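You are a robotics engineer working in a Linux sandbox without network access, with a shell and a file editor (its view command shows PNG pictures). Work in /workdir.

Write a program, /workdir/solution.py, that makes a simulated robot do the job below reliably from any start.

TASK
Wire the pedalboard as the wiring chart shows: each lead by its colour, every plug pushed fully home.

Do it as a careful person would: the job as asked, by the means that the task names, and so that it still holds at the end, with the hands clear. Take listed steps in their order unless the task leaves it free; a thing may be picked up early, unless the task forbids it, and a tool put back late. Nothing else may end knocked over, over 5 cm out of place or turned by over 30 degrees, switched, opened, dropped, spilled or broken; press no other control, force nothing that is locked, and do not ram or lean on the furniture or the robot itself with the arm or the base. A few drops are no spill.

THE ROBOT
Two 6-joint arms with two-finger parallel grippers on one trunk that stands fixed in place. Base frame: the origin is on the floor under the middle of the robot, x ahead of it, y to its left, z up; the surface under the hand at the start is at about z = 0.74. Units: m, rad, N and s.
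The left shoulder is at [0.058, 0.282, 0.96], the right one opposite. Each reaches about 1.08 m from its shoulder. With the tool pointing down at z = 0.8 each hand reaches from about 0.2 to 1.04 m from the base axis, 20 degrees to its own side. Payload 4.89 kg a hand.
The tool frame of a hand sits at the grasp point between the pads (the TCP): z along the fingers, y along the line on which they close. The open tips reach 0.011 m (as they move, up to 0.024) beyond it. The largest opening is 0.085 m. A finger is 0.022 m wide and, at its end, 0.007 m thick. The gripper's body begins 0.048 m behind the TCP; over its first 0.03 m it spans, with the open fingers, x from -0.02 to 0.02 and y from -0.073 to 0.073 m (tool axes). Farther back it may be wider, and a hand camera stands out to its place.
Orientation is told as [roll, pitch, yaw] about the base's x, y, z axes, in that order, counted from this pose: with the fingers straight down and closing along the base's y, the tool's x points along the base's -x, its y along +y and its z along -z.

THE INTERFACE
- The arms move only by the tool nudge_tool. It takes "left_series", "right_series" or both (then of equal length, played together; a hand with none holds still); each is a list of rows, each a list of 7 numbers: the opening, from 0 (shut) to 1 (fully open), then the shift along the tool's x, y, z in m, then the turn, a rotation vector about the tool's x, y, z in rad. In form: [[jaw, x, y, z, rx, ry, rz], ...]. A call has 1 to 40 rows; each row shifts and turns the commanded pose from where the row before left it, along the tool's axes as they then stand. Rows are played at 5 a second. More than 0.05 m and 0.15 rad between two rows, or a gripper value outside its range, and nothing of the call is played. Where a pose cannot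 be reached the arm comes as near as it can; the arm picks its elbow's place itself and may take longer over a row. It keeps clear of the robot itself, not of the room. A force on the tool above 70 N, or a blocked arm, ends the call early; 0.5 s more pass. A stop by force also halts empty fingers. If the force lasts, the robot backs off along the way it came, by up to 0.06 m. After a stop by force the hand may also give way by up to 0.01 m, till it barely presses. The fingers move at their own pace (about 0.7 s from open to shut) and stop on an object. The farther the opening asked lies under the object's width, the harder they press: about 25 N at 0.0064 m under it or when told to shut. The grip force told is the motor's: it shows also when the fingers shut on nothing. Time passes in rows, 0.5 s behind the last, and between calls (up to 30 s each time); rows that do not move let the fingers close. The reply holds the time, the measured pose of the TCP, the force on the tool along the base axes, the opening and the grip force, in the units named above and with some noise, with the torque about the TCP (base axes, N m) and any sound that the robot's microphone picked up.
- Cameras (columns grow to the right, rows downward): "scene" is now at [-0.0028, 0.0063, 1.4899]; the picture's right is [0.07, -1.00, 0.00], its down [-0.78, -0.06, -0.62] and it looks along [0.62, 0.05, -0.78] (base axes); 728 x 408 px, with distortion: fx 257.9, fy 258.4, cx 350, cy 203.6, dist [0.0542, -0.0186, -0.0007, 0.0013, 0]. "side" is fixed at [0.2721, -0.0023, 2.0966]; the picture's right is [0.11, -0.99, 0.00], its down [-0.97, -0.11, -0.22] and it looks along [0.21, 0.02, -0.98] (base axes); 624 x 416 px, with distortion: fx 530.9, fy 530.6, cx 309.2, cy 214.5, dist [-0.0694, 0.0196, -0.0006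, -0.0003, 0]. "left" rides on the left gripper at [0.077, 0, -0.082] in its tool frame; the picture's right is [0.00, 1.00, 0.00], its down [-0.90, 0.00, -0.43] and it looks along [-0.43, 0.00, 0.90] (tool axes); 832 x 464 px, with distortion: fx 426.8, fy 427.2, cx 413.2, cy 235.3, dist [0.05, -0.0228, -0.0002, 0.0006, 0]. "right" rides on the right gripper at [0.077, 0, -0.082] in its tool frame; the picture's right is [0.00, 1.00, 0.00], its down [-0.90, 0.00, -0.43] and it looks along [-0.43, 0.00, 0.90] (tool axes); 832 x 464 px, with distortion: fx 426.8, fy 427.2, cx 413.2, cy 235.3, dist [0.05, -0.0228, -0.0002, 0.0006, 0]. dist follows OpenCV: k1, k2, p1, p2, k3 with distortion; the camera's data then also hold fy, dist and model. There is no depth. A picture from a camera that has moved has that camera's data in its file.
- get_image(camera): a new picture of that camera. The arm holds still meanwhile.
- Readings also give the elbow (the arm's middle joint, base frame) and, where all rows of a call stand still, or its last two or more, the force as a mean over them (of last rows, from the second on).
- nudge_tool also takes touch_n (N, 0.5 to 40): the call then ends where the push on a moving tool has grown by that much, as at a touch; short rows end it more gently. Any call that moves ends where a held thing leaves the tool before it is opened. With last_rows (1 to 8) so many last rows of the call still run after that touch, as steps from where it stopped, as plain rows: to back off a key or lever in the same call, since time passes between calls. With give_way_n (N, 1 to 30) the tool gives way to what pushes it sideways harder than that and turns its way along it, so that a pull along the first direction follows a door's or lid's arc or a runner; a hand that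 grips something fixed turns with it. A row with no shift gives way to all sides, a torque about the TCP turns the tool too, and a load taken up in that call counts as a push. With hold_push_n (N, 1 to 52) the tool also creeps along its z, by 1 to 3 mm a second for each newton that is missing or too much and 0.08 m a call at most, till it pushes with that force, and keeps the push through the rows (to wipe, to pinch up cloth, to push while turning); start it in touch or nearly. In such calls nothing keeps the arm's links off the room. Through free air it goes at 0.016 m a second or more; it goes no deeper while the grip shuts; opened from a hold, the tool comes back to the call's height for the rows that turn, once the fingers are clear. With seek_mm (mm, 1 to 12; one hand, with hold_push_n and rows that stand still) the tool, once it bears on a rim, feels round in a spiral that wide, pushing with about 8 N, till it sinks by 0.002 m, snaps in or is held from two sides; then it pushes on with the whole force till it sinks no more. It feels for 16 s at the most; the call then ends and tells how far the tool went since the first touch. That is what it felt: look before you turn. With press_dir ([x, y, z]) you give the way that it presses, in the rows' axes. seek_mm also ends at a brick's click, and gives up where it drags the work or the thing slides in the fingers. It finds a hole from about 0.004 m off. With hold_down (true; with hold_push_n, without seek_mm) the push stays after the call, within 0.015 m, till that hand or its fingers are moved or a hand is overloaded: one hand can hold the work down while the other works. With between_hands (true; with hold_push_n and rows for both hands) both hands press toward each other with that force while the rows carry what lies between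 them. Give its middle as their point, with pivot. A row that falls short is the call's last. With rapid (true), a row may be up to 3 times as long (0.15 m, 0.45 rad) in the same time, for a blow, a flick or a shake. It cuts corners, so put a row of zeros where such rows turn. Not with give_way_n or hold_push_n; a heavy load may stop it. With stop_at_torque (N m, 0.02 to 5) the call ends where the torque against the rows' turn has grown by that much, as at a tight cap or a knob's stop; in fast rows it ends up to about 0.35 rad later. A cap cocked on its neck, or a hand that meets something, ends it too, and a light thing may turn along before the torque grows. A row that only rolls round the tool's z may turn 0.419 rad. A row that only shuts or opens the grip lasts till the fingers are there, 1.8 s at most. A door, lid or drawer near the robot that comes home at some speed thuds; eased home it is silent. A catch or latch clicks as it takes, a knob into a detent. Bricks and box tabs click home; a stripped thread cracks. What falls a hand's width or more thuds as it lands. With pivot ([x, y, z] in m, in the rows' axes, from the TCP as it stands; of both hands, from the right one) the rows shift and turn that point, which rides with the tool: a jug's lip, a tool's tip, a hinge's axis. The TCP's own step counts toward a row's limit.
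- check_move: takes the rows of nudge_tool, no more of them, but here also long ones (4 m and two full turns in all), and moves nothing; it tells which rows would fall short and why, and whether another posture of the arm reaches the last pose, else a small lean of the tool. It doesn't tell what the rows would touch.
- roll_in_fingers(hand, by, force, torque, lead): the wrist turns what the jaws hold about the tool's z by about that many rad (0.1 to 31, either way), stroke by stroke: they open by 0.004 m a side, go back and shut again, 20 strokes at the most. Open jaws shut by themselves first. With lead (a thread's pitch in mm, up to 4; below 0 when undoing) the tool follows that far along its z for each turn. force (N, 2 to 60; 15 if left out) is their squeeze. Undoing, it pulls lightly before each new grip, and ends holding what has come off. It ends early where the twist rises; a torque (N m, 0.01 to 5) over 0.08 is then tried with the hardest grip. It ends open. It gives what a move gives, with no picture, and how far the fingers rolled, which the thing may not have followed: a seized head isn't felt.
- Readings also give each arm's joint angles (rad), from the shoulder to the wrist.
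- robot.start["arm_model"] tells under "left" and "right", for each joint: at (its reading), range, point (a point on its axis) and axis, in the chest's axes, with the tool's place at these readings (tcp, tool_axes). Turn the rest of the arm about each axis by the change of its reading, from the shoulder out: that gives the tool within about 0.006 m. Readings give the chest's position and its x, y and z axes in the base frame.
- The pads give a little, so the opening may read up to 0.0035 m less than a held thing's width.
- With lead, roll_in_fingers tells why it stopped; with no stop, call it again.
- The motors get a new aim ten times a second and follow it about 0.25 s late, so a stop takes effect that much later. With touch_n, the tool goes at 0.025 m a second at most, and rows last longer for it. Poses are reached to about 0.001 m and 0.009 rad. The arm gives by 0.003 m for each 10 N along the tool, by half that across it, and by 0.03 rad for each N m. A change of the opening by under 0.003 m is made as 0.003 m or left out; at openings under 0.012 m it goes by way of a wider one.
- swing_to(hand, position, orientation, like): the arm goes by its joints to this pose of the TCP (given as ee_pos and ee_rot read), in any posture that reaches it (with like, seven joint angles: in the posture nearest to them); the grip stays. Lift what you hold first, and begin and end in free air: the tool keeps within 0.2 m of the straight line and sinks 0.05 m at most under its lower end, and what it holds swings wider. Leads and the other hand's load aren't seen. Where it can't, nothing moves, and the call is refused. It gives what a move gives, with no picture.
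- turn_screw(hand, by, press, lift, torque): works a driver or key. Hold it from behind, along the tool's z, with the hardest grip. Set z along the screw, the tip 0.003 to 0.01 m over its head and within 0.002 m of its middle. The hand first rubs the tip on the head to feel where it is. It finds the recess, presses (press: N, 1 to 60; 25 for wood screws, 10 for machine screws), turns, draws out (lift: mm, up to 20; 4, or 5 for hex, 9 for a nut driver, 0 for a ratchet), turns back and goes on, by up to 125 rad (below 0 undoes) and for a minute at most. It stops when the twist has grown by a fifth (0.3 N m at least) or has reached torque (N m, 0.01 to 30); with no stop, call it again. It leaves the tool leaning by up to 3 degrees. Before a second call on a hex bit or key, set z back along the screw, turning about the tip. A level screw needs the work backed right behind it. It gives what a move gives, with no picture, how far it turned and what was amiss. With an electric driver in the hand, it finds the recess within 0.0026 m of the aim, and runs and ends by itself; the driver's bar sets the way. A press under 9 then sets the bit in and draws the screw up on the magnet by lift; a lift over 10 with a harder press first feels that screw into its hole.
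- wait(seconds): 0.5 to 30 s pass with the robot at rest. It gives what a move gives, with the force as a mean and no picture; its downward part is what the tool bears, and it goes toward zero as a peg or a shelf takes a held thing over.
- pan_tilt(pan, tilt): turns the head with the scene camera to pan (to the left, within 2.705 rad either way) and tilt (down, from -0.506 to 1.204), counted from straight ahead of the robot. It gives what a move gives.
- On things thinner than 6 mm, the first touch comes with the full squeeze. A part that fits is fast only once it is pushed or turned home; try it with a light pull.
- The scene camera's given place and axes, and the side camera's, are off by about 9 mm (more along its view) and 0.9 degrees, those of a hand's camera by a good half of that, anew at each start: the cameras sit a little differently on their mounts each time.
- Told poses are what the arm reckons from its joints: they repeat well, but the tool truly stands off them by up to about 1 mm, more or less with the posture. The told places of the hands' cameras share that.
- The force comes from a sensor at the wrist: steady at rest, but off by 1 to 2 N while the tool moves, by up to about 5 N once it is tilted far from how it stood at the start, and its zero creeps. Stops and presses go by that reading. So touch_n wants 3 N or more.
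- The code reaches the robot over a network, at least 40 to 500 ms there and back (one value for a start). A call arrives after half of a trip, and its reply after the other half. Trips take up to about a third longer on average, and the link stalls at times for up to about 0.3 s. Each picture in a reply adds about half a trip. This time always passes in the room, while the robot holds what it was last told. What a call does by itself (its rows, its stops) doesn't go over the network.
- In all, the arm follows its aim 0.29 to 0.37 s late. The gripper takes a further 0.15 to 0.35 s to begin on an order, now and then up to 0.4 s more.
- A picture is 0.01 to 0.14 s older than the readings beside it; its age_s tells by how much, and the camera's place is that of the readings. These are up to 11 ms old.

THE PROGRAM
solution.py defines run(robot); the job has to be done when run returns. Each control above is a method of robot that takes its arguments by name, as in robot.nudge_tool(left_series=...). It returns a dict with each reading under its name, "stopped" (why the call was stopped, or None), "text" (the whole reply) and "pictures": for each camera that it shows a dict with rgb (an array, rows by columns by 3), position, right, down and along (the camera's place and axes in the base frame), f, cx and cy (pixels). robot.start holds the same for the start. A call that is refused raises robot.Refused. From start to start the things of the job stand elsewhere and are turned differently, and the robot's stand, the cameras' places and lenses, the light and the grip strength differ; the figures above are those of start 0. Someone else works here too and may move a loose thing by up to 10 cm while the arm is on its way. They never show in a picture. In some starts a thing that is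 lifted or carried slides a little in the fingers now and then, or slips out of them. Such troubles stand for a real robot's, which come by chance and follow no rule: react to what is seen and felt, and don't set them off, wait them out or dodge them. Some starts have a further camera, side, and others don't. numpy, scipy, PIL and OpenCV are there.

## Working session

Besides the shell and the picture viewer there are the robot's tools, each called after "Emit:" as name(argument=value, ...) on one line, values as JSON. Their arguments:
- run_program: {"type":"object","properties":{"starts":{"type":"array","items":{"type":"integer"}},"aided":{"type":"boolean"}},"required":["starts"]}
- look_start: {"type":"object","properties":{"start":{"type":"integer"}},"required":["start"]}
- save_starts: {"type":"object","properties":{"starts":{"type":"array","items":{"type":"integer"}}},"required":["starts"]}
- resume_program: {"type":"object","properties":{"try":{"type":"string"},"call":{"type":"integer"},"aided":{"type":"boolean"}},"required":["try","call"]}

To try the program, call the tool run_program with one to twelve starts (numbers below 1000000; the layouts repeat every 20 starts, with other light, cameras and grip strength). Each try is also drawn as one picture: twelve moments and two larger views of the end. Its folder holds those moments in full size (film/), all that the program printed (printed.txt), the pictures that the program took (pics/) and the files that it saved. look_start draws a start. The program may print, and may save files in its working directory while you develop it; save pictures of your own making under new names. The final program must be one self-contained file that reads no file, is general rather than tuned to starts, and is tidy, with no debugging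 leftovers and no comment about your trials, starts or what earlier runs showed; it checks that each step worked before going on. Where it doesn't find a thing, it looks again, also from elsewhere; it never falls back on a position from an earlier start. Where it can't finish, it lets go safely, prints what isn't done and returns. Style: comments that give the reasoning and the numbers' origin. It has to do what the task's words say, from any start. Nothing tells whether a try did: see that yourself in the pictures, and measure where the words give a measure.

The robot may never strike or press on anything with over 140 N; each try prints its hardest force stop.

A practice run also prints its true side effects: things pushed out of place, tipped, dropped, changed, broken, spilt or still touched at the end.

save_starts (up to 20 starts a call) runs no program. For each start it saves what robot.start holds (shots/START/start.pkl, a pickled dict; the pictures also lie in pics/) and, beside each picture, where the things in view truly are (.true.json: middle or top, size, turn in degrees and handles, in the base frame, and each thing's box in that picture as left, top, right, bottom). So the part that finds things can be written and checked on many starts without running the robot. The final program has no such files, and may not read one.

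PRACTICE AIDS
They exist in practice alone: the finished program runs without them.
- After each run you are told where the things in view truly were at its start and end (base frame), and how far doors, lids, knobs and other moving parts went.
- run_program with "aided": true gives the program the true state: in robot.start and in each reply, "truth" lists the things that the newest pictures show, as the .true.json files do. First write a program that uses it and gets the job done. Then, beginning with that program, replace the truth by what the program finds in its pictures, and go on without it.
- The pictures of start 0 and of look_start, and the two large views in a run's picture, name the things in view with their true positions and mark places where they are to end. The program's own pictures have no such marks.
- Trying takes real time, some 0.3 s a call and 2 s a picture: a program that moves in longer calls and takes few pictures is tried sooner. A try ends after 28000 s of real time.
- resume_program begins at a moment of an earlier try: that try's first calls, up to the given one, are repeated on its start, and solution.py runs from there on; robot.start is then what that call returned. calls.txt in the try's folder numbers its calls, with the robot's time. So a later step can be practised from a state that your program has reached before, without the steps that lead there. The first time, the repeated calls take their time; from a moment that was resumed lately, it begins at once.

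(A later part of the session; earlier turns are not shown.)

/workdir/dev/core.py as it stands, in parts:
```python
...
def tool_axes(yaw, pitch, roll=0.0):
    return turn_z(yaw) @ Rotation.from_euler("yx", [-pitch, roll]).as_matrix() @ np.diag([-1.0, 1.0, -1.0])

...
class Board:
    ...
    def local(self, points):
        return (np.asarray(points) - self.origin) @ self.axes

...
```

```bash
cd /workdir; cat dev/rig.py; cat dev/plan.py; cat dev/show.py
```

```text
from core import *
import pickle
np.set_printoptions(precision=4,suppress=True,linewidth=200)
from collections import namedtuple
Kind = namedtuple("Kind", "radius body pin pin_radius")
JACK = Kind(0.007, 0.034, 0.030, 0.0032)
BARREL = Kind(0.006, 0.026, 0.010, 0.00275)
LEADS = {"blue": (JACK, "DRIVE OUT", "AMP IN"), "white": (BARREL, "SUPPLY 18 V", "DRIVE 18 V"),
         "red": (JACK, "TUNER OUT", "DRIVE IN"), "yellow": (BARREL, "TUNER 9 V", "SUPPLY 9 V")}
LOG=[]
def save():
    out=[]
    for e in LOG:
        e=dict(e); p=dict(e['picture']); p['rgb']=cv2.imencode('.png',p['rgb'])[1]; e['picture']=p; out.append(e)
    pickle.dump(out,open('log.pkl','wb'))
class Hand:
    def __init__(self, robot, name):
        self.robot, self.name = robot, name
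        self.side = 1 if name == "left" else -1
        self.reply = robot.start
        self.place, self.axes = self.measured()
        self.gap = 0.085
        self.mount = np.zeros(6)
        self.board = None

    def read(self, what):
        return self.reply[f"{self.name}_{what}"]

    def measured(self):
        axes = Rotation.from_euler("xyz", self.read("ee_rot")).as_matrix() @ tool_axes(0, 0)
        return np.array(self.read("ee_pos")), axes

    def rows_to(self, place, axes, step):
        turn = Rotation.from_matrix(self.axes.T @ axes).as_rotvec()
        count = int(max(1, np.ceil(np.linalg.norm(place - self.place) / step), np.ceil(np.linalg.norm(turn) / 0.12)))
        return [[self.gap / 0.085, *map(float, (self.axes @ Rotation.from_rotvec(turn * i / count).as_matrix()).T
                                        @ (place - self.place) / count), *map(float, turn / count)]
                for i in range(count)]

    def play(self, rows, **options):
        for first in range(0, len(rows), 40):
            self.reply = self.robot.nudge_tool(**{f"{self.name}_series": rows[first:first + 40]}, **options)
            if self.reply["stopped"]:
                break
        place, axes = self.measured()
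        if self.reply["stopped"]:
            self.place, self.axes = place, axes
        return self.reply["stopped"]

    def move(self, *poses, step=0.04, **options):
        rows = []
        for place, axes in poses:
            rows += self.rows_to(place, axes, step)
            self.place, self.axes = np.array(place), axes
        return self.play(rows, **options)

    def shift(self, by, **options):
        return self.move((self.place + by, self.axes), **options)

    def grip(self, gap):
        self.gap = gap
        self.shift(np.zeros(3))
        return self.read("grip_width")

    def show(self,tag):
        r=self.reply;h=self.name
        extra=[l[:70] for l in r['text'].split('\n') if not l.startswith(('left_','right_','chest','head','time','left joints','right joints','stopped'))]
        print('   ',tag,'t',r['time'],r[h+'_ee_pos'],r[h+'_ee_rot'],'F',r[h+'_wrist_force'],r.get(h+'_mean force'),'w',r[h+'_grip_width'],(r['stopped'] or '')[:95],extra)

    def look(self, tag=''):
        q=self.robot.get_image(camera=self.name)
        self.truth=q.get('truth')
        LOG.append(dict(tag=tag,hand=self.name,picture=q['pictures'][self.name],truth=self.truth,mount=self.mount,board=None if self.board is None else self.board.pose,tool=self.measured(),width=self.read('grip_width')))
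        return View(q["pictures"][self.name], self.mount)

    def park(self):
        self.move((np.r_[self.place[:2], max(self.place[2], 0.92)], self.axes), (np.array([0.45, 0.5 * self.side, 1.03]), tool_axes(0, 0.2)))

def calibrate(hand, board):
    sightings = []
    middle = BOARD_MIDDLE + 0.05 * hand.side
    for back, across, rise, yaw, pitch in ((0.13, 0, 0.09, 0, 0.55), (0.09, 0.09, 0.07, -0.5, 0.55), (0.09, -0.09, 0.07, 0.5, 0.55), (0.04, 0, 0.09, 0, 0.15), (0.05,0.08*hand.side,0.045,0,0.45)):
        hand.move((board.world([-back, middle + across, rise]), tool_axes(board.yaw + yaw, pitch)))
        view = hand.look('cal')
        DEBUG.clear()
        found = find_sockets(view, board, 0.03 if len(sightings) < 1 else 0.008)
        if found:
            sightings.append((view.picture, found))
            hand.mount, board, error = adjust(sightings, board)
        print(hand.name,len(found),hand.mount,board.pose,round(error,2))
    hand.board = board
    return board
from rig import *
from functools import lru_cache
BOOT = 0.010
CORD_RADIUS = 0.002
CORD_LENGTH = 0.33
LEAN = 0.2
FINGER_REACH = 0.024
GRIP_BACK = 0.016
PLAY = 0.010
SEAT = 0.0013

def unit(v):
    return v / np.linalg.norm(v, axis=-1, keepdims=True)

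class Plug:
    def __init__(self, colour, nose, yaw, tilt=0.0, socket=None):
        self.colour, self.kind = colour, LEADS[colour][0]
        self.nose, self.yaw, self.tilt, self.socket = np.array(nose, float), yaw, tilt, socket
        self.axes = Rotation.from_euler("yz", [-tilt, yaw]).as_matrix()
        self.axis = self.axes[:, 0]
        self.tail = self.behind(self.kind.body + BOOT)

    def behind(self, distance):
        return self.nose - np.multiply.outer(distance, self.axis)

    def grip_pose(self):
        axes = tool_axes(self.yaw, LEAN + self.tilt)
        return self.behind(GRIP_BACK) - axes[:, 2] * (FINGER_REACH + 0.003 - self.kind.radius), axes

def seated(colour, socket, board):
    return Plug(colour, board.socket(socket) + SEAT * board.inward, board.yaw, socket=socket)

def cord_between(one, other, table):
    t = np.linspace(0, 1, 70)[:, None]
    for handle in np.arange(0.02, 0.3, 0.01):
        cord = ((1 - t) ** 3 * one.tail + 3 * t * (1 - t) ** 2 * (one.tail - handle * one.axis)
                + 3 * t ** 2 * (1 - t) * (other.tail - handle * other.axis) + t ** 3 * other.tail)
        if np.linalg.norm(np.diff(cord, axis=0), axis=1).sum() >= CORD_LENGTH:
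            break
    cord[:, 2] = np.maximum(cord[:, 2] - 0.03 * np.sin(np.pi * t[:, 0]) ** 2, table + CORD_RADIUS)
    return cord

def clearance(place, axes, gap, points):
    if not len(points):
        return 1.0
    x, y, z = ((points - place) @ axes).T
    half_x = np.interp(z, [-0.05, -0.035, -0.015], [0.02, 0.013, 0.011])
    half_y = gap / 2 + np.interp(z, [-0.07, -0.024, -0.017, 0.016, 0.018], [0.054, 0.030, 0.0135, 0.0135, 0.007])
    return float(np.max([np.abs(x) - half_x, np.abs(y) - half_y, z - FINGER_REACH - 0.004], axis=0).min())

def room_for(plug, others, cords):
    place, axes = plug.grip_pose()
    gap = 2 * plug.kind.radius + PLAY
    room = [clearance(place, axes, gap, o.behind(np.linspace(0, o.kind.body + 0.005, 8))) - o.kind.radius for o in others]
    for colour, cord in cords.items():
        if colour == plug.colour:
            cord = cord[np.linalg.norm(cord - plug.tail, axis=1) > 0.025]
        room.append(clearance(place, axes, gap, cord) - CORD_RADIUS)
    return min(room)

def plan(plugs, cords, board):
    """plugs: {socket: Plug}; cost of each possible next socket."""
    home = {s: seated(p.colour, s, board) for s, p in plugs.items()}
    mate = {a: b for _, *pair in LEADS.values() for a, b in (pair, pair[::-1])}
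    done_now = frozenset(s for s, p in plugs.items() if p.socket)

    @lru_cache(None)
    def lead_after(first, second, first_in, second_in):
        ends = [home[first] if first_in else plugs[first], home[second] if second_in else plugs[second]]
        if (first_in, second_in) == (first in done_now, second in done_now) and cords:
            return ends, cords[ends[0].colour], 0.0
        drag = 0.0
        if first_in != second_in:
            fixed, free = (0, 1) if first_in else (1, 0)
            toward = (ends[fixed].tail - ends[free].tail) * [1, 1, 0]
            drag = max(0.0, np.linalg.norm(toward) - 0.24)
            ends[free] = Plug(ends[free].colour, ends[free].nose + drag * unit(toward), ends[free].yaw)
        return ends, cord_between(*ends, board.table), drag

    def step_cost(socket, done):
        ends, lines = {}, {}
        for colour, (_, first, second) in LEADS.items():
            (ends[first], ends[second]), lines[colour], _ = lead_after(first, second, first in done, second in done)
        room = room_for(ends[socket], [p for s, p in ends.items() if s != socket], lines)
        _, first, second = LEADS[plugs[socket].colour]
        drag = lead_after(first, second, first in done | {socket}, second in done | {socket})[2]
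        half_done = sum(mate[s] not in done and mate[s] != socket for s in done)
        return 10 * np.exp(-max(room, 0.0) / 0.005) + 10 * drag + 0.2 * half_done, room

    @lru_cache(None)
    def rest(done):
        return min((step_cost(s, done)[0] + rest(done | {s}) for s in plugs if s not in done), default=0.0)

    options = [(cost + rest(done_now | {s}), room, s) for s in plugs if s not in done_now
               for cost, room in [step_cost(s, done_now)]]
    return sorted(options)
import pickle,cv2,numpy as np,sys,glob
def load(run):
    f=glob.glob(f'/workdir/runs/{int(run):03d}_*/log.pkl')[0]
    L=pickle.load(open(f,'rb'))
    for e in L: e['picture']['rgb']=cv2.imdecode(e['picture']['rgb'],1)
    return L
def montage(ims,cols,path='v/a.png'):
    ims=list(ims)
    H=max(i.shape[0] for i in ims);W=max(i.shape[1] for i in ims)
    ims=[np.pad(i,((0,H-i.shape[0]),(0,W-i.shape[1]),(0,0))) for i in ims]
    while len(ims)%cols: ims.append(ims[0]*0)
    cv2.imwrite('/workdir/'+path,np.vstack([np.hstack(ims[i:i+cols]) for i in range(0,len(ims),cols)])[:,:,::-1])
def lab(im,t):
    im=np.ascontiguousarray(im); cv2.putText(im,t,(5,18),0,0.55,(255,255,0),1); return im
if __name__=='__main__':
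    L=load(sys.argv[1])
    if len(sys.argv)==2: print(' '.join(f"{i}:{e['tag']}/{e['hand'][0]}" for i,e in enumerate(L)))
    else: montage([lab(L[int(i)]['picture']['rgb'][::-1,::-1],i+' '+L[int(i)]['tag']) for i in sys.argv[2:]],2)
```

```bash
cd /workdir; cat solution.py
```

```text
import sys; sys.path.insert(0,'/workdir/dev')
from plan import *
def run(robot):
    try: job(robot)
    finally: save()
def from_truth(t):
    colour=t['name'].split()[0]; kind=LEADS[colour][0]
    yaw=np.radians(t['yaw']+90); tilt=np.radians(90-t['tilt'])
    p=Plug(colour,t['centre'],yaw,tilt)
    return Plug(colour,p.nose+p.axis*((kind.body+BOOT-kind.pin)/2),yaw,tilt)
def job(robot):
    L,R=Hand(robot,'left'),Hand(robot,'right')
    L.park(); R.park()
    sc,board=find_board(View(robot.get_image(camera='scene')['pictures']['scene'])); print(sc,board.pose)
    for h in (L,R):
        board=calibrate(h,board); h.park()
    def survey():
        T={}
        for back,side in ((0.07,0.19),(0.19,0.13)):
          for h in (L,R):
            h.gap=0.085
            h.move((h.board.world([-back,BOARD_MIDDLE+side*h.side,0.27]),tool_axes(board.yaw,-0.2)))
            h.look('survey')
            for t in h.truth:
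                if 'plug' in t['name'] and not any(o['name']==t['name'] and np.abs(np.subtract(o['centre'],t['centre'])).max()<0.01 for o in T.values()): T[len(T)]=t
        print('  ',' | '.join('%s %s %d %d'%(t['name'][0],np.round(board.local(t['centre'])*1000).astype(int),t['yaw']+90,t['tilt']) for t in sorted(T.values(),key=lambda t:t['name'])))
        out={}
        for colour,(kind,a,b) in LEADS.items():
            P=sorted([from_truth(t) for t in T.values() if t['name']==colour+' plug'],key=lambda p:-p.nose[1])
            for s in (a,b):
                for p in P:
                    if np.linalg.norm(p.nose-board.socket(s))<0.005: p.socket=s; out[s]=p
            for s,p in zip([s for s in (a,b) if s not in out],[p for p in P if not p.socket]): out[s]=p
        return out
    for rnd in range(11):
        P=survey()
        if len(P)<8: print('missing'); break
        O=plan(P,None,board)
        if not O: print('ALL IN'); break
        print([(round(c,1),round(r*1000),s) for c,r,s in O[:4]])
        _,room,sock=O[0]; p=P[sock]; colour=p.colour; kind=p.kind
        h,o=(L,R) if (p.nose[1]+board.socket(sock)[1])/2>board.world([0,BOARD_MIDDLE,0])[1] else (R,L)
        print(colour,sock,h.name)
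        o.park(); b=h.board
        h.move((p.behind(GRIP_BACK-0.03)+UP*0.09,tool_axes(p.yaw,-0.25))); h.look('above '+colour)
        q=min((from_truth(t) for t in h.truth if t['name']==colour+' plug'),key=lambda q:np.linalg.norm(q.nose-p.nose),default=None)
        if q is None or np.linalg.norm(q.nose-p.nose)>0.005: print('MOVED'); h.shift(UP*0.1); continue
        tcp,A=p.grip_pose(); h.gap=2*kind.radius+PLAY
        h.move((tcp-A[:,2]*0.05,A)); h.look('hover '+colour)
        if h.move((tcp-A[:,2]*0.004,A),step=0.015,touch_n=5): h.show('BLOCKED'); h.shift(UP*0.1); continue
        if p.nose[2]<0.74+kind.radius+0.002:
            h.shift(-UP*0.012,step=0.002,touch_n=4); zt=h.place[2]
            h.shift(UP*0.0015)
        else: h.move((tcp,A)); zt=0
        h.look('straddle '+colour)
        w=h.grip(0); h.look('shut '+colour)
        pm,Am=h.measured()
        held=Am.T@(p.nose-pm); held[1]=0
        A=tool_axes(b.yaw,LEAN); S=b.socket(sock)+SEAT*b.inward
        pre=S-b.inward*(kind.pin+0.006)-A@held
        h.move((np.r_[h.place[:2],pre[2]+0.018],h.axes),(pre+UP*0.018,A),(pre,A),step=0.02); h.look('pre '+colour)
        q=min((from_truth(t) for t in h.truth if t['name']==colour+' plug'),key=lambda q:np.linalg.norm(q.nose-S))
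        pm,Am=h.measured()
        print('    zt',zt,'w',w,h.read('grip_width'),'true-believed',np.round((q.nose-pm-Am@held)*1000,1),np.degrees([q.yaw,q.tilt]),[l for l in h.reply['text'].split('\n') if 'heard' in l],h.reply['stopped'])
        if h.read('grip_width')<0.009: h.show('LOST'); h.grip(0.02); h.shift(UP*0.1); continue
        h.shift(b.inward*(kind.pin+0.008),step=0.002,touch_n=5)
        def nose():
            pm,Am=h.measured(); return np.round((b.local(pm+Am@held)-[SEAT,SOCKETS[sock],0])*1000,1)
        n0=nose()
        piv=held+A.T@b.inward*kind.pin*0.5
        h.play([[0,0,0,0,0,0,0]]*5,hold_push_n=22,seek_mm=4,press_dir=[float(x) for x in h.axes.T@b.inward],pivot=[float(x) for x in piv])
        h.place,h.axes=h.measured()
        print('    nose',n0,nose(),h.read('ee_rot'),h.read('wrist_force'),'snap' in h.reply['text'],(h.reply['stopped'] or '')[25:80])
        h.look('home '+colour)
        h.grip(2*kind.radius+0.008)
        h.move((h.place-h.axes[:,2]*0.035,h.axes),step=0.01); h.look('after '+colour)
        h.shift(UP*0.08)
    L.park();R.park()
```

```bash
cd /workdir; cut -c1-330 runs/006_start4/printed.txt | tail -n 48; ls runs/006_start4
```

```text
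yellow SUPPLY 9 V left
    zt 0.7654 w 0.012 0.012 true-believed [-0.4 -0.3  0.1] [ 0. -1.] [] None
    nose [-8.3  0.2 -0. ] [-0.7 -0.1  0.4] [0.005, -0.177, 0.002] [-1.1, 0.2, 0.5] True nd): it sank and bears again, or is held from two sides
   b [ -52 -400  -36] 5 90 | b [ -42 -519  -36] 5 90 | r [-73 -70 -36] 3 90 | r [ -75 -190  -36] 2 90 | w [-103 -228  -37] -13 90 | w [-131 -345  -37] -13 90 | y [-12 -40  -2] 0 90 | y [ -12 -113   -2] 0 91
[(np.float64(19.9), 8, 'SUPPLY 18 V'), (np.float64(19.9), 32, 'DRIVE 18 V'), (np.float64(20.1), 1, 'TUNER OUT'), (np.float64(20.1), 8, 'DRIVE IN')]
white SUPPLY 18 V left
    zt 0.7585016644460311 w 0.0 0.0 true-believed [-62.1 -89.5 -58.1] [-13.   0.] [] None
    LOST t 148.1 [0.7681, -0.0222, 0.8409] [-0.002, -0.208, 0.023] F [-0.3, 0.4, 1.5] None w 0.0  []
   b [ -52 -400  -36] 5 90 | b [ -42 -519  -36] 5 90 | r [-73 -70 -36] 3 90 | r [ -75 -190  -36] 2 90 | w [-103 -228  -37] -13 90 | w [-131 -345  -37] -13 90 | y [-12 -40  -2] 0 90 | y [ -12 -113   -2] 0 91
[(np.float64(19.9), 8, 'SUPPLY 18 V'), (np.float64(19.9), 32, 'DRIVE 18 V'), (np.float64(20.1), 1, 'TUNER OUT'), (np.float64(20.1), 8, 'DRIVE IN')]
white SUPPLY 18 V left
    zt 0.7585016644460311 w 0.0 0.0 true-believed [-62.4 -89.4 -57.1] [-13.   0.] [] None
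    LOST t 177.6 [0.7685, -0.0223, 0.8403] [-0.004, -0.206, 0.028] F [0.1, 0.2, 1.8] None w 0.0  []
   b [ -52 -400  -36] 5 90 | b [ -42 -519  -36] 5 90 | r [-73 -70 -36] 3 90 | r [ -75 -190  -36] 2 90 | w [-103 -228  -37] -13 90 | w [-131 -345  -37] -13 90 | y [-12 -40  -2] 0 90 | y [ -12 -113   -2] 0 91
[(np.float64(19.9), 8, 'SUPPLY 18 V'), (np.float64(19.9), 32, 'DRIVE 18 V'), (np.float64(20.1), 1, 'TUNER OUT'), (np.float64(20.1), 8, 'DRIVE IN')]
white SUPPLY 18 V left
    zt 0.7585016644460311 w 0.0 0.0 true-believed [-62.3 -89.2 -57.2] [-13.   0.] [] None
    LOST t 208.8 [0.7684, -0.0225, 0.8394] [-0.002, -0.204, 0.023] F [-0.4, 0.3, 1.2] None w 0.0  []
   b [ -52 -400  -36] 5 90 | b [ -42 -519  -36] 5 90 | r [-73 -70 -36] 3 90 | r [ -75 -190  -36] 2 90 | w [-103 -228  -37] -13 90 | w [-131 -345  -37] -13 90 | y [-12 -40  -2] 0 90 | y [ -12 -113   -2] 0 91
[(np.float64(19.9), 8, 'SUPPLY 18 V'), (np.float64(19.9), 32, 'DRIVE 18 V'), (np.float64(20.1), 1, 'TUNER OUT'), (np.float64(20.1), 8, 'DRIVE IN')]
white SUPPLY 18 V left
    zt 0.7585016644460311 w 0.0 0.0 true-believed [-62.5 -89.7 -57. ] [-13.   0.] [] None
    LOST t 239.6 [0.7683, -0.0221, 0.8389] [-0.002, -0.209, 0.026] F [-0.3, 0.6, 1.3] None w 0.0  []
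   b [ -52 -400  -36] 5 90 | b [ -42 -519  -36] 5 90 | r [-73 -70 -36] 3 90 | r [ -75 -190  -36] 2 90 | w [-103 -228  -37] -13 90 | w [-131 -345  -37] -13 90 | y [-12 -40  -2] 0 90 | y [ -12 -113   -2] 0 91
[(np.float64(19.9), 8, 'SUPPLY 18 V'), (np.float64(19.9), 32, 'DRIVE 18 V'), (np.float64(20.1), 1, 'TUNER OUT'), (np.float64(20.1), 8, 'DRIVE IN')]
white SUPPLY 18 V left
    zt 0.7585016644460311 w 0.0 0.0 true-believed [-63.  -89.3 -57.4] [-13.   0.] [] None
    LOST t 270.8 [0.7699, -0.0224, 0.8393] [0.0, -0.208, 0.022] F [-0.5, 0.2, 1.5] None w 0.0  []
   b [ -52 -400  -36] 5 90 | b [ -42 -519  -36] 5 90 | r [-73 -70 -36] 3 90 | r [ -75 -190  -36] 2 90 | w [-103 -228  -37] -13 90 | w [-131 -345  -37] -13 90 | y [-12 -40  -2] 0 90 | y [ -12 -113   -2] 0 91
[(np.float64(19.9), 8, 'SUPPLY 18 V'), (np.float64(19.9), 32, 'DRIVE 18 V'), (np.float64(20.1), 1, 'TUNER OUT'), (np.float64(20.1), 8, 'DRIVE IN')]
white SUPPLY 18 V left
    zt 0.7585016644460311 w 0.0 0.0 true-believed [-62.8 -89.7 -56.8] [-13.   0.] [] None
    LOST t 300.8 [0.7689, -0.0221, 0.8391] [0.0, -0.208, 0.025] F [-0.1, 0.2, 1.6] None w 0.0  []
   b [ -52 -400  -36] 5 90 | b [ -42 -519  -36] 5 90 | r [-73 -70 -36] 3 90 | r [ -75 -190  -36] 2 90 | w [-103 -228  -37] -13 90 | w [-131 -345  -37] -13 90 | y [-12 -40  -2] 0 90 | y [ -12 -113   -2] 0 91
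[(np.float64(19.9), 8, 'SUPPLY 18 V'), (np.float64(19.9), 32, 'DRIVE 18 V'), (np.float64(20.1), 1, 'TUNER OUT'), (np.float64(20.1), 8, 'DRIVE IN')]
white SUPPLY 18 V left
    zt 0.7585016644460311 w 0.0 0.0 true-believed [-62.8 -89.6 -57.2] [-13.   0.] [] None
    LOST t 330.4 [0.769, -0.022, 0.8389] [-0.005, -0.206, 0.025] F [-0.3, 0.3, 0.9] None w 0.0  []
   b [ -52 -400  -36] 5 90 | b [ -42 -519  -36] 5 90 | r [-73 -70 -36] 3 90 | r [ -75 -190  -36] 2 90 | w [-103 -228  -37] -13 90 | w [-131 -345  -37] -13 90 | y [-12 -40  -2] 0 90 | y [ -12 -113   -2] 0 91
[(np.float64(19.9), 8, 'SUPPLY 18 V'), (np.float64(19.9), 32, 'DRIVE 18 V'), (np.float64(20.1), 1, 'TUNER OUT'), (np.float64(20.1), 8, 'DRIVE IN')]
white SUPPLY 18 V left
    zt 0.7585016644460311 w 0.0 0.0 true-believed [-63.3 -90.  -56.3] [-13.   0.] [] None
    LOST t 362.1 [0.7703, -0.0218, 0.8381] [-0.003, -0.209, 0.03] F [-0.1, 0.6, 1.1] None w 0.0  []
   b [ -52 -400  -36] 5 90 | b [ -42 -519  -36] 5 90 | r [-73 -70 -36] 3 90 | r [ -75 -190  -36] 2 90 | w [-103 -228  -37] -13 90 | w [-131 -345  -37] -13 90 | y [-12 -40  -2] 0 90 | y [ -12 -113   -2] 0 91
[(np.float64(19.9), 8, 'SUPPLY 18 V'), (np.float64(19.9), 32, 'DRIVE 18 V'), (np.float64(20.1), 1, 'TUNER OUT'), (np.float64(20.1), 8, 'DRIVE IN')]
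white SUPPLY 18 V left
    zt 0.7585016644460311 w 0.0 0.0 true-believed [-63.7 -89.7 -56.4] [-13.   0.] [] None
    LOST t 394.8 [0.7709, -0.022, 0.8384] [-0.003, -0.21, 0.026] F [-0.4, 0.3, 1.1] None w 0.0  []
calls.txt
film
film.png
log.pkl
pics
printed.txt
solution.py
```

```bash
cd /workdir; cut -c1-300 runs/006_start18/printed.txt | tail -n 62
```

```text
left 7 [ 0.0001 -0.0038 -0.0045 -0.0073  0.0005 -0.0081] [ 0.7331  0.2687  0.7806 -0.0036] 0.25
left 5 [-0.0002 -0.0039 -0.0044 -0.0075  0.0014 -0.0088] [ 0.7329  0.2686  0.7806 -0.0026] 0.24
right 3 [-0.      0.0017 -0.0011 -0.002  -0.     -0.    ] [ 0.7433  0.2686  0.7805 -0.0025] 0.0
right 5 [ 0.0021 -0.0011 -0.0102  0.0084 -0.0003 -0.0026] [0.7322 0.2707 0.7801 0.0027] 0.09
right 7 [-0.001  -0.0015 -0.0106  0.0081  0.0063 -0.0038] [0.7305 0.2695 0.7798 0.0064] 0.19
right 6 [ 0.0007  0.0011 -0.0123  0.0077  0.0015 -0.0012] [0.732  0.27   0.7831 0.0011] 0.19
right 4 [ 0.0007  0.0011 -0.0123  0.0077  0.0015 -0.0012] [0.732  0.27   0.7831 0.0011] 0.18
   b [ -81 -427  -36] 25 90 | b [ -31 -535  -36] 25 90 | r [-119 -182  -36] -15 90 | r [-150 -298  -36] -17 89 | w [ -58 -229  -37] -10 90 | w [ -80 -347  -37] -11 90 | y [-99  20 -37] -3 90 | y [-105 -100  -37] -3 90
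[(np.float64(4.2), 37, 'SUPPLY 9 V'), (np.float64(4.3), 37, 'TUNER 9 V'), (np.float64(5.3), 37, 'DRIVE 18 V'), (np.float64(7.4), 14, 'TUNER OUT')]
yellow SUPPLY 9 V left
    zt 0.7652 w 0.0119 0.0119 true-believed [0.4 0.4 0.6] [0. 0.] [] None
    nose [-10.6   1.1   0.3] [-1.4  0.8  0.1] [-0.033, -0.182, -0.016] [-1.6, 1.0, 0.2] True nd): it sank and bears again, or is held from two sides
   b [ -81 -427  -36] 25 90 | b [ -31 -535  -36] 25 90 | r [-119 -182  -36] -15 90 | r [-150 -298  -36] -17 89 | w [ -58 -229  -37] -10 90 | w [ -80 -347  -37] -11 90 | y [-96  24 -37] 15 90 | y [ -12 -113   -2] -1 90
[(np.float64(4.2), 35, 'TUNER 9 V'), (np.float64(5.3), 37, 'DRIVE 18 V'), (np.float64(7.1), 14, 'TUNER OUT'), (np.float64(8.8), 39, 'DRIVE OUT')]
yellow TUNER 9 V left
    zt 0.7651 w 0.0119 0.0119 true-believed [ 0.2  0.7 -0.1] [ 0. -1.] [] None
    nose [-8.1  0.7  0. ] [-1.9  1.2  0.8] [0.002, -0.187, -0.004] [2.0, 0.1, 0.0] True nd): it sank and bears again, or is held from two sides
   b [ -81 -427  -36] 25 90 | b [ -31 -535  -36] 25 90 | r [-119 -182  -36] -15 90 | r [-150 -298  -36] -17 89 | w [ -58 -229  -37] -10 90 | w [ -80 -347  -37] -11 90 | y [-13 -40  -1] 0 87 | y [ -12 -113   -2] -1 90
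[(np.float64(4.2), 14, 'TUNER OUT'), (np.float64(4.9), 37, 'DRIVE 18 V'), (np.float64(8.4), 39, 'DRIVE OUT'), (np.float64(8.4), 45, 'AMP IN')]
red TUNER OUT left
    zt 0.7651 w 0.0139 0.0139 true-believed [-0.   0.6  0.5] [0. 0.] [] None
    nose [-20.7   0.5   0.3] [-1.3  1.  -0. ] [-0.004, -0.19, -0.005] [-1.5, 0.3, 0.4] True nd): it sank and bears again, or is held from two sides
   b [ -81 -427  -36] 25 90 | b [ -31 -535  -36] 25 90 | r [-6  0 -2] 0 90 | r [-153 -282  -36] -74 89 | w [ -58 -229  -37] -11 90 | w [ -80 -347  -37] -11 90 | y [-13 -40  -1] 0 87 | y [ -12 -113   -2] -1 90
[(np.float64(1.0), 37, 'SUPPLY 18 V'), (np.float64(5.2), 45, 'AMP IN'), (np.float64(5.6), 39, 'DRIVE OUT'), (np.float64(11.2), 37, 'DRIVE 18 V')]
white SUPPLY 18 V left
    zt 0.7654 w 0.0119 0.0119 true-believed [ 0.3 -0.3  0.6] [-1.  0.] [] None
    nose [-9.8  0.9 -0.3] [-5.3  1.3 -0.2] [-0.072, -0.188, -0.011] [-6.2, 4.3, -1.9] False 
   b [ -81 -427  -36] 25 90 | b [ -31 -535  -36] 25 90 | r [-6  0 -2] 0 90 | r [-136 -247  -36] -73 88 | w [ -17 -161   -3] -2 92 | w [ -78 -348  -37] -24 90 | y [-13 -40  -1] 0 88 | y [ -12 -113   -2] -1 90
[(np.float64(0.5), 20, 'DRIVE IN'), (np.float64(0.9), 18, 'SUPPLY 18 V'), (np.float64(4.8), 45, 'AMP IN'), (np.float64(5.5), 36, 'DRIVE OUT')]
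red DRIVE IN right
    zt 0.7663 w 0.0139 0.0139 true-believed [-0.9 -0.3  0.3] [-1.  4.] [] None
    nose [-21.1  -0.1   0.1] [-0.  0. -3.] [-0.031, -0.168, 0.002] [-1.7, -0.8, 0.4] True and): it sank and bears again, or is held from two side
   b [ -81 -427  -36] 25 90 | b [ -31 -535  -36] 25 90 | r [-6  0 -2] 0 90 | r [  -6 -231   -2] 0 90 | w [ -17 -161   -3] -2 93 | w [ -78 -348  -37] -25 90 | y [-13 -40  -1] 0 88 | y [ -12 -113   -2] -1 90
[(np.float64(0.3), 18, 'SUPPLY 18 V'), (np.float64(0.4), 34, 'DRIVE 18 V'), (np.float64(4.1), 45, 'AMP IN'), (np.float64(5.5), 35, 'DRIVE OUT')]
white SUPPLY 18 V left
    zt 0 w 0.0116 0.0116 true-believed [-3.   2.4 -0.8] [ 5. 24.] [] None
    nose [-6.9 -1.7  1.8] [ 0.  -1.1  3.6] [-0.012, -0.201, 0.002] [-1.5, 0.5, 0.7] False nd): it sank and bears again, or is held from two sides
   b [ -81 -427  -36] 25 90 | b [ -31 -535  -36] 25 90 | r [-6  0 -2] 0 90 | r [  -6 -231   -2] 0 90 | w [ -18 -163  -37] -3 90 | w [ -77 -347  -37] -34 90 | y [-13 -40  -1] 0 88 | y [ -12 -113   -2] -1 90
[(np.float64(0.9), 36, 'DRIVE 18 V'), (np.float64(0.9), 12, 'SUPPLY 18 V'), (np.float64(4.7), 45, 'AMP IN'), (np.float64(7.2), 35, 'DRIVE OUT')]
white DRIVE 18 V right
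    zt 0.7663 w 0.0119 0.0119 true-believed [-0.6 -0.6 -0.5] [0. 0.] [] None
    nose [-7.8  0.2 -0.8] [-0.9 -0.  -1.2] [0.002, -0.187, 0.008] [-1.5, -0.7, 0.2] True and): it sank and bears again, or is held from two side
   b [ -81 -427  -36] 25 90 | b [ -31 -535  -36] 25 90 | r [-6  0 -2] 0 90 | r [  -6 -231   -2] 0 90 | w [ -18 -163  -37] -4 90 | w [ -13 -270   -1] 0 87 | y [-13 -40  -1] 0 88 | y [ -12 -113   -2] -1 90
[(np.float64(0.8), 13, 'SUPPLY 18 V'), (np.float64(1.2), 45, 'DRIVE OUT'), (np.float64(4.3), 45, 'AMP IN')]
white SUPPLY 18 V left
    zt 0.7653 w 0.0119 0.0116 true-believed [-2.2  1.   3.4] [ 5. 33.] [] None
    nose [-6.9 -0.2 -0. ] [ 7.   0.6 -2. ] [-0.016, -0.164, 0.002] [-1.1, 0.8, 0.7] False nd): it sank and bears again, or is held from two sides
   b [ -81 -427  -36] 25 90 | b [ -31 -535  -36] 25 90 | r [-6  0 -2] 0 90 | r [  -6 -231   -2] 0 90 | w [ -26 -161  -36] -22 86 | w [ -13 -270   -1] 0 87 | y [-13 -40  -1] 0 88 | y [ -12 -113   -2] -1 90
[(np.float64(1.3), 10, 'SUPPLY 18 V'), (np.float64(1.7), 45, 'DRIVE OUT'), (np.float64(4.8), 45, 'AMP IN')]
white SUPPLY 18 V left
    zt 0.7659 w 0.0119 0.0119 true-believed [-0.1  0.9  1.7] [3. 8.] [] None
    nose [-10.5   0.3  -1.1] [-6.1  0.8  2.9] [-0.004, -0.187, -0.002] [-0.8, 0.9, 0.8] False nd): it sank and bears again, or is held from two sides
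   b [ -81 -427  -36] 25 90 | b [ -31 -535  -36] 25 90 | r [-6  0 -2] 0 90 | r [  -6 -231   -2] 0 90 | w [ -18 -161   -1] 0 89 | w [ -13 -270   -1] 0 88 | y [-13 -40  -1] 0 88 | y [ -12 -113   -2] -1 90
[(np.float64(0.2), 21, 'SUPPLY 18 V'), (np.float64(0.6), 45, 'DRIVE OUT'), (np.float64(3.7), 45, 'AMP IN')]
white SUPPLY 18 V left
    zt 0 w 0.0119 0.0116 true-believed [-1.5  3.   3.7] [12. 25.] [] None
    nose [-8.4 -0.1 -0.3] [-5.2 -0.4  1.5] [0.009, -0.187, 0.0] [-7.5, 3.2, 0.3] False 
   b [ -81 -427  -36] 25 90 | b [ -31 -535  -36] 25 90 | r [-6  0 -2] 0 90 | r [  -6 -231   -2] 0 90 | w [ -22 -162  -36] -8 86 | w [ -13 -270   -1] 0 88 | y [-13 -40  -1] 0 88 | y [ -12 -113   -2] -1 90
[(np.float64(0.8), 13, 'SUPPLY 18 V'), (np.float64(1.2), 45, 'DRIVE OUT'), (np.float64(4.3), 45, 'AMP IN')]
white SUPPLY 18 V left
    zt 0.7657 w 0.0119 0.0119 true-believed [0.5 0.3 1.5] [1. 9.] [] None
    nose [-10.2  -1.   -0.3] [-6.3  0.7  3.1] [0.004, -0.189, 0.0] [-1.1, 0.5, 1.8] False nd): it sank and bears again, or is held from two sides
```

```bash
cd /workdir; cat > dev/show.py <<'E'
import pickle,cv2,numpy as np,sys,glob
def load(run):
    run=str(run); r,_,s=run.partition('_')
    f=sorted(glob.glob(f'/workdir/runs/{int(r):03d}_start{s or "*"}/log.pkl'))[0]
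    L=pickle.load(open(f,'rb'))
    for e in L: e['picture']['rgb']=cv2.imdecode(e['picture']['rgb'],1)
    return L
def montage(ims,cols,path='v/a.png'):
    ims=list(ims)
    H=max(i.shape[0] for i in ims);W=max(i.shape[1] for i in ims)
    ims=[np.pad(i,((0,H-i.shape[0]),(0,W-i.shape[1]),(0,0))) for i in ims]
    while len(ims)%cols: ims.append(ims[0]*0)
    cv2.imwrite('/workdir/'+path,np.vstack([np.hstack(ims[i:i+cols]) for i in range(0,len(ims),cols)])[:,:,::-1])
def lab(im,t):
    im=np.ascontiguousarray(im); cv2.putText(im,t,(5,18),0,0.55,(255,255,0),1); return im
if __name__=='__main__':
    L=load(sys.argv[1])
    if len(sys.argv)==2: print(' '.join(f"{i}:{e['tag']}/{e['hand'][0]}" for i,e in enumerate(L)))
    else: montage([lab(L[int(i)]['picture']['rgb'][::-1,::-1],i+' '+L[int(i)]['tag']) for i in sys.argv[2:]],2)
E
head -12 runs/006_start4/printed.txt | cut -c1-200; python3 - <<'E'
import sys; sys.path.insert(0,'/workdir/dev')
from show import *; from core import *
np.set_printoptions(precision=4,suppress=True,linewidth=200)
L=load('6_4')
for i,e in enumerate(L[:52]):
    p,A=e['tool']; r=Rotation.from_matrix(A@tool_axes(0,0).T).as_euler('xyz')
    if e['hand']=='left': print(i,e['tag'],p,r,Board(*e['board']).local(p) if e['board'] is not None else '')
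E
sed -n 70,110p runs/006_start4/calls.txt | cut -c1-200
```

```text
0.8776119900203043 [0.8134 0.114  0.7812 0.012 ]
left 3 [ 0.      0.0012 -0.0008 -0.0014  0.0002  0.0004] [ 0.8353  0.1155  0.7807 -0.0123] 0.04
left 6 [ 0.003   0.0009  0.0012 -0.003   0.0004 -0.0071] [0.8309 0.1193 0.7812 0.0061] 0.09
left 6 [ 0.0045  0.0002  0.0014 -0.0071 -0.0019 -0.0037] [0.8319 0.1201 0.7814 0.0029] 0.12
left 7 [ 0.0047 -0.0011  0.0024 -0.0076 -0.0025 -0.0038] [0.8319 0.1202 0.7799 0.0027] 0.18
left 4 [ 0.0055 -0.0012  0.0023 -0.0081 -0.0045 -0.0021] [0.8323 0.1204 0.78   0.0002] 0.2
right 5 [ 0.     -0.0037  0.0023  0.0038 -0.0042 -0.0066] [0.8248 0.1191 0.7827 0.0035] 0.1
right 5 [ 0.0004 -0.0009  0.0087  0.0007 -0.0014 -0.0038] [ 0.8327  0.1201  0.7828 -0.0025] 0.16
right 7 [ 0.0007 -0.0007  0.0087  0.0013 -0.0024 -0.0042] [ 0.8327  0.1201  0.7828 -0.002 ] 0.14
right 6 [-0.     -0.001   0.0089  0.0005 -0.0001 -0.0061] [0.8319 0.12   0.7826 0.0009] 0.15
right 4 [ 0.0001 -0.0008  0.0089  0.0016 -0.0007 -0.0052] [ 0.8323  0.12    0.7825 -0.0002] 0.16
   b [ -52 -400  -36] 5 90 | b [ -42 -519  -36] 5 90 | r [-73 -70 -36] 3 90 | r [ -75 -190  -36] 2 90 | w [-103 -228  -37] -13 90 | w [-131 -345  -37] -13 90 | y [-113  -30  -37] 21 90 | y [ -52 -136 
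0 cal [ 0.6845 -0.0551  0.8704] [ 0.004 -0.55   0.009] 
1 cal [0.7444 0.0398 0.8508] [ 0.    -0.552 -0.517] 
2 cal [ 0.7423 -0.1386  0.8508] [ 0.002 -0.546  0.508] 
3 cal [ 0.7923 -0.0476  0.8706] [ 0.    -0.148  0.002] 
4 cal [0.7821 0.0328 0.8247] [ 0.004 -0.452  0.   ] 
10 survey [0.7618 0.0938 1.0507] [0.    0.197 0.003] [-0.0705 -0.0265  0.2707]
12 survey [0.6427 0.0329 1.0487] [0.    0.197 0.003] [-0.1897 -0.0874  0.2687]
14 above yellow [0.7451 0.0995 0.8356] [0.002 0.25  0.37 ] [-0.0872 -0.0208  0.0556]
15 hover yellow [0.704  0.0839 0.8151] [-0.002 -0.202  0.368] [-0.1284 -0.0364  0.0351]
16 straddle yellow [0.7125 0.0872 0.7665] [-0.002 -0.202  0.368] [-0.1199 -0.0331 -0.0135]
17 shut yellow [0.7126 0.0872 0.7665] [-0.002 -0.202  0.368] [-0.1198 -0.0331 -0.0135]
18 pre yellow [0.7978 0.0802 0.8   ] [ 0.005 -0.197  0.004] [-0.0346 -0.0402  0.02  ]
19 home yellow [0.8131 0.0803 0.8019] [ 0.005 -0.17   0.   ] [-0.0193 -0.0401  0.0219]
20 after yellow [0.8083 0.0804 0.8355] [ 0.005 -0.17   0.   ] [-0.0241 -0.04    0.0555]
21 survey [0.7636 0.0933 1.0501] [-0.     0.195 -0.002] [-0.0687 -0.027   0.2701]
23 survey [0.6428 0.0331 1.05  ] [0.002 0.199 0.   ] [-0.1896 -0.0872  0.27  ]
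25 above yellow [ 0.81   -0.0113  0.8357] [0.002 0.251 0.262] [-0.0224 -0.1317  0.0557]
26 hover yellow [ 0.7668 -0.0226  0.815 ] [-0.003 -0.194  0.26 ] [-0.0656 -0.1429  0.035 ]
27 straddle yellow [ 0.7757 -0.0204  0.7665] [-0.002 -0.194  0.26 ] [-0.0567 -0.1407 -0.0135]
28 shut yellow [ 0.7758 -0.0204  0.7664] [-0.002 -0.194  0.26 ] [-0.0566 -0.1407 -0.0136]
29 pre yellow [0.7957 0.0071 0.8009] [ 0.003 -0.201  0.004] [-0.0367 -0.1133  0.0209]
30 home yellow [0.8127 0.0071 0.8011] [ 0.005 -0.177  0.002] [-0.0197 -0.1133  0.0211]
31 after yellow [0.8071 0.007  0.8344] [ 0.007 -0.176  0.001] [-0.0253 -0.1134  0.0544]
32 survey [0.7632 0.0931 1.0498] [0.002 0.192 0.   ] [-0.0691 -0.0272  0.2698]
34 survey [0.6438 0.0337 1.0489] [0.004 0.201 0.   ] [-0.1886 -0.0866  0.2689]
36 above white [ 0.7427 -0.0964  0.859 ] [ 0.005  0.241 -0.195] [-0.0897 -0.2167  0.079 ]
37 hover white [ 0.6997 -0.0874  0.8385] [ 0.    -0.208 -0.202] [-0.1327 -0.2077  0.0585]
38 straddle white [ 0.7096 -0.0895  0.7827] [ 0.    -0.208 -0.202] [-0.1228 -0.2098  0.0027]
39 shut white [ 0.7096 -0.0895  0.7828] [ 0.    -0.208 -0.202] [-0.1228 -0.2098  0.0028]
40 pre white [ 0.7681 -0.0222  0.8409] [-0.002 -0.208  0.023] [-0.0643 -0.1425  0.0609]
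41 survey [0.7421 0.1111 1.0736] [-0.003  0.189  0.026] [-0.0902 -0.0092  0.2936]
43 survey [0.6242 0.0484 1.0714] [0.    0.19  0.028] [-0.2082 -0.0719  0.2914]
45 above white [ 0.743  -0.0958  0.8585] [-0.004  0.244 -0.203] [-0.0894 -0.2161  0.0785]
46 hover white [ 0.7001 -0.087   0.8378] [-0.002 -0.206 -0.202] [-0.1323 -0.2073  0.0578]
47 straddle white [ 0.7098 -0.0896  0.7833] [-0.002 -0.204 -0.203] [-0.1226 -0.2099  0.0033]
48 shut white [ 0.7098 -0.0896  0.7832] [-0.002 -0.204 -0.203] [-0.1226 -0.2099  0.0032]
49 pre white [ 0.7685 -0.0223  0.8403] [-0.004 -0.206  0.028] [-0.0639 -0.1426  0.0603]
50 survey [0.7428 0.1105 1.0733] [0.    0.19  0.024] [-0.0895 -0.0098  0.2933]
70 104.0 s get_image
71 105.6 s nudge_tool
72 105.8 s get_image
73 108.8 s nudge_tool
74 109.0 s get_image
75 111.2 s nudge_tool
76 115.1 s nudge_tool
77 115.3 s get_image
78 116.7 s nudge_tool
79 118.2 s nudge_tool
80 118.4 s get_image
81 119.6 s nudge_tool
82 121.3 s nudge_tool
83 121.5 s get_image
84 125.1 s nudge_tool
85 125.2 s get_image
86 127.7 s nudge_tool
87 127.8 s get_image
88 130.3 s nudge_tool
89 130.4 s get_image
90 133.3 s nudge_tool
91 135.8 s nudge_tool
92 136.0 s get_image
93 137.7 s nudge_tool
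94 137.9 s get_image
95 140.5 s nudge_tool
96 142.7 s nudge_tool
97 143.6 s nudge_tool
98 143.7 s get_image
99 145.2 s nudge_tool
100 145.3 s get_image
101 148.1 s nudge_tool
102 148.3 s get_image
103 149.9 s nudge_tool
104 151.4 s nudge_tool
105 153.1 s nudge_tool
106 153.2 s get_image
107 156.2 s nudge_tool
108 156.4 s get_image
109 158.0 s nudge_tool
110 158.1 s get_image
```

```bash
cd /workdir; python3 dev/show.py 6_18 | tr ' ' '\n' | paste -sd' ' | sed 's/survey\/[lr]//g' | cut -c1-2500
```

```text
0:cal/l 1:cal/l 2:cal/l 3:cal/l 4:cal/l 5:cal/r 6:cal/r 7:cal/r 8:cal/r 9:cal/r 10: 11: 12: 13: 14:above yellow/l 15:hover yellow/l 16:straddle yellow/l 17:shut yellow/l 18:pre yellow/l 19:home yellow/l 20:after yellow/l 21: 22: 23: 24: 25:above yellow/l 26:hover yellow/l 27:straddle yellow/l 28:shut yellow/l 29:pre yellow/l 30:home yellow/l 31:after yellow/l 32: 33: 34: 35: 36:above red/l 37:hover red/l 38:straddle red/l 39:shut red/l 40:pre red/l 41:home red/l 42:after red/l 43: 44: 45: 46: 47:above white/l 48:hover white/l 49:straddle white/l 50:shut white/l 51:pre white/l 52:home white/l 53:after white/l 54: 55: 56: 57: 58:above red/r 59:hover red/r 60:straddle red/r 61:shut red/r 62:pre red/r 63:home red/r 64:after red/r 65: 66: 67: 68: 69:above white/l 70:hover white/l 71:straddle white/l 72:shut white/l 73:pre white/l 74:home white/l 75:after white/l 76: 77: 78: 79: 80:above white/r 81:hover white/r 82:straddle white/r 83:shut white/r 84:pre white/r 85:home white/r 86:after white/r 87: 88: 89: 90: 91:above white/l 92:hover white/l 93:straddle white/l 94:shut white/l 95:pre white/l 96:home white/l 97:after white/l 98: 99: 100: 101: 102:above white/l 103:hover white/l 104:straddle white/l 105:shut white/l 106:pre white/l 107:home white/l 108:after white/l 109: 110: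 111: 112: 113:above white/l 114:hover white/l 115:straddle white/l 116:shut white/l 117:pre white/l 118:home white/l 119:after white/l 120: 121: 122: 123: 124:above white/l 125:hover white/l 126:straddle white/l 127:shut white/l 128:pre white/l 129:home white/l 130:after white/l
```

```bash
cd /workdir; python3 dev/show.py 6_18 45 51 52 67 73 95
```

```text
(no output)
```

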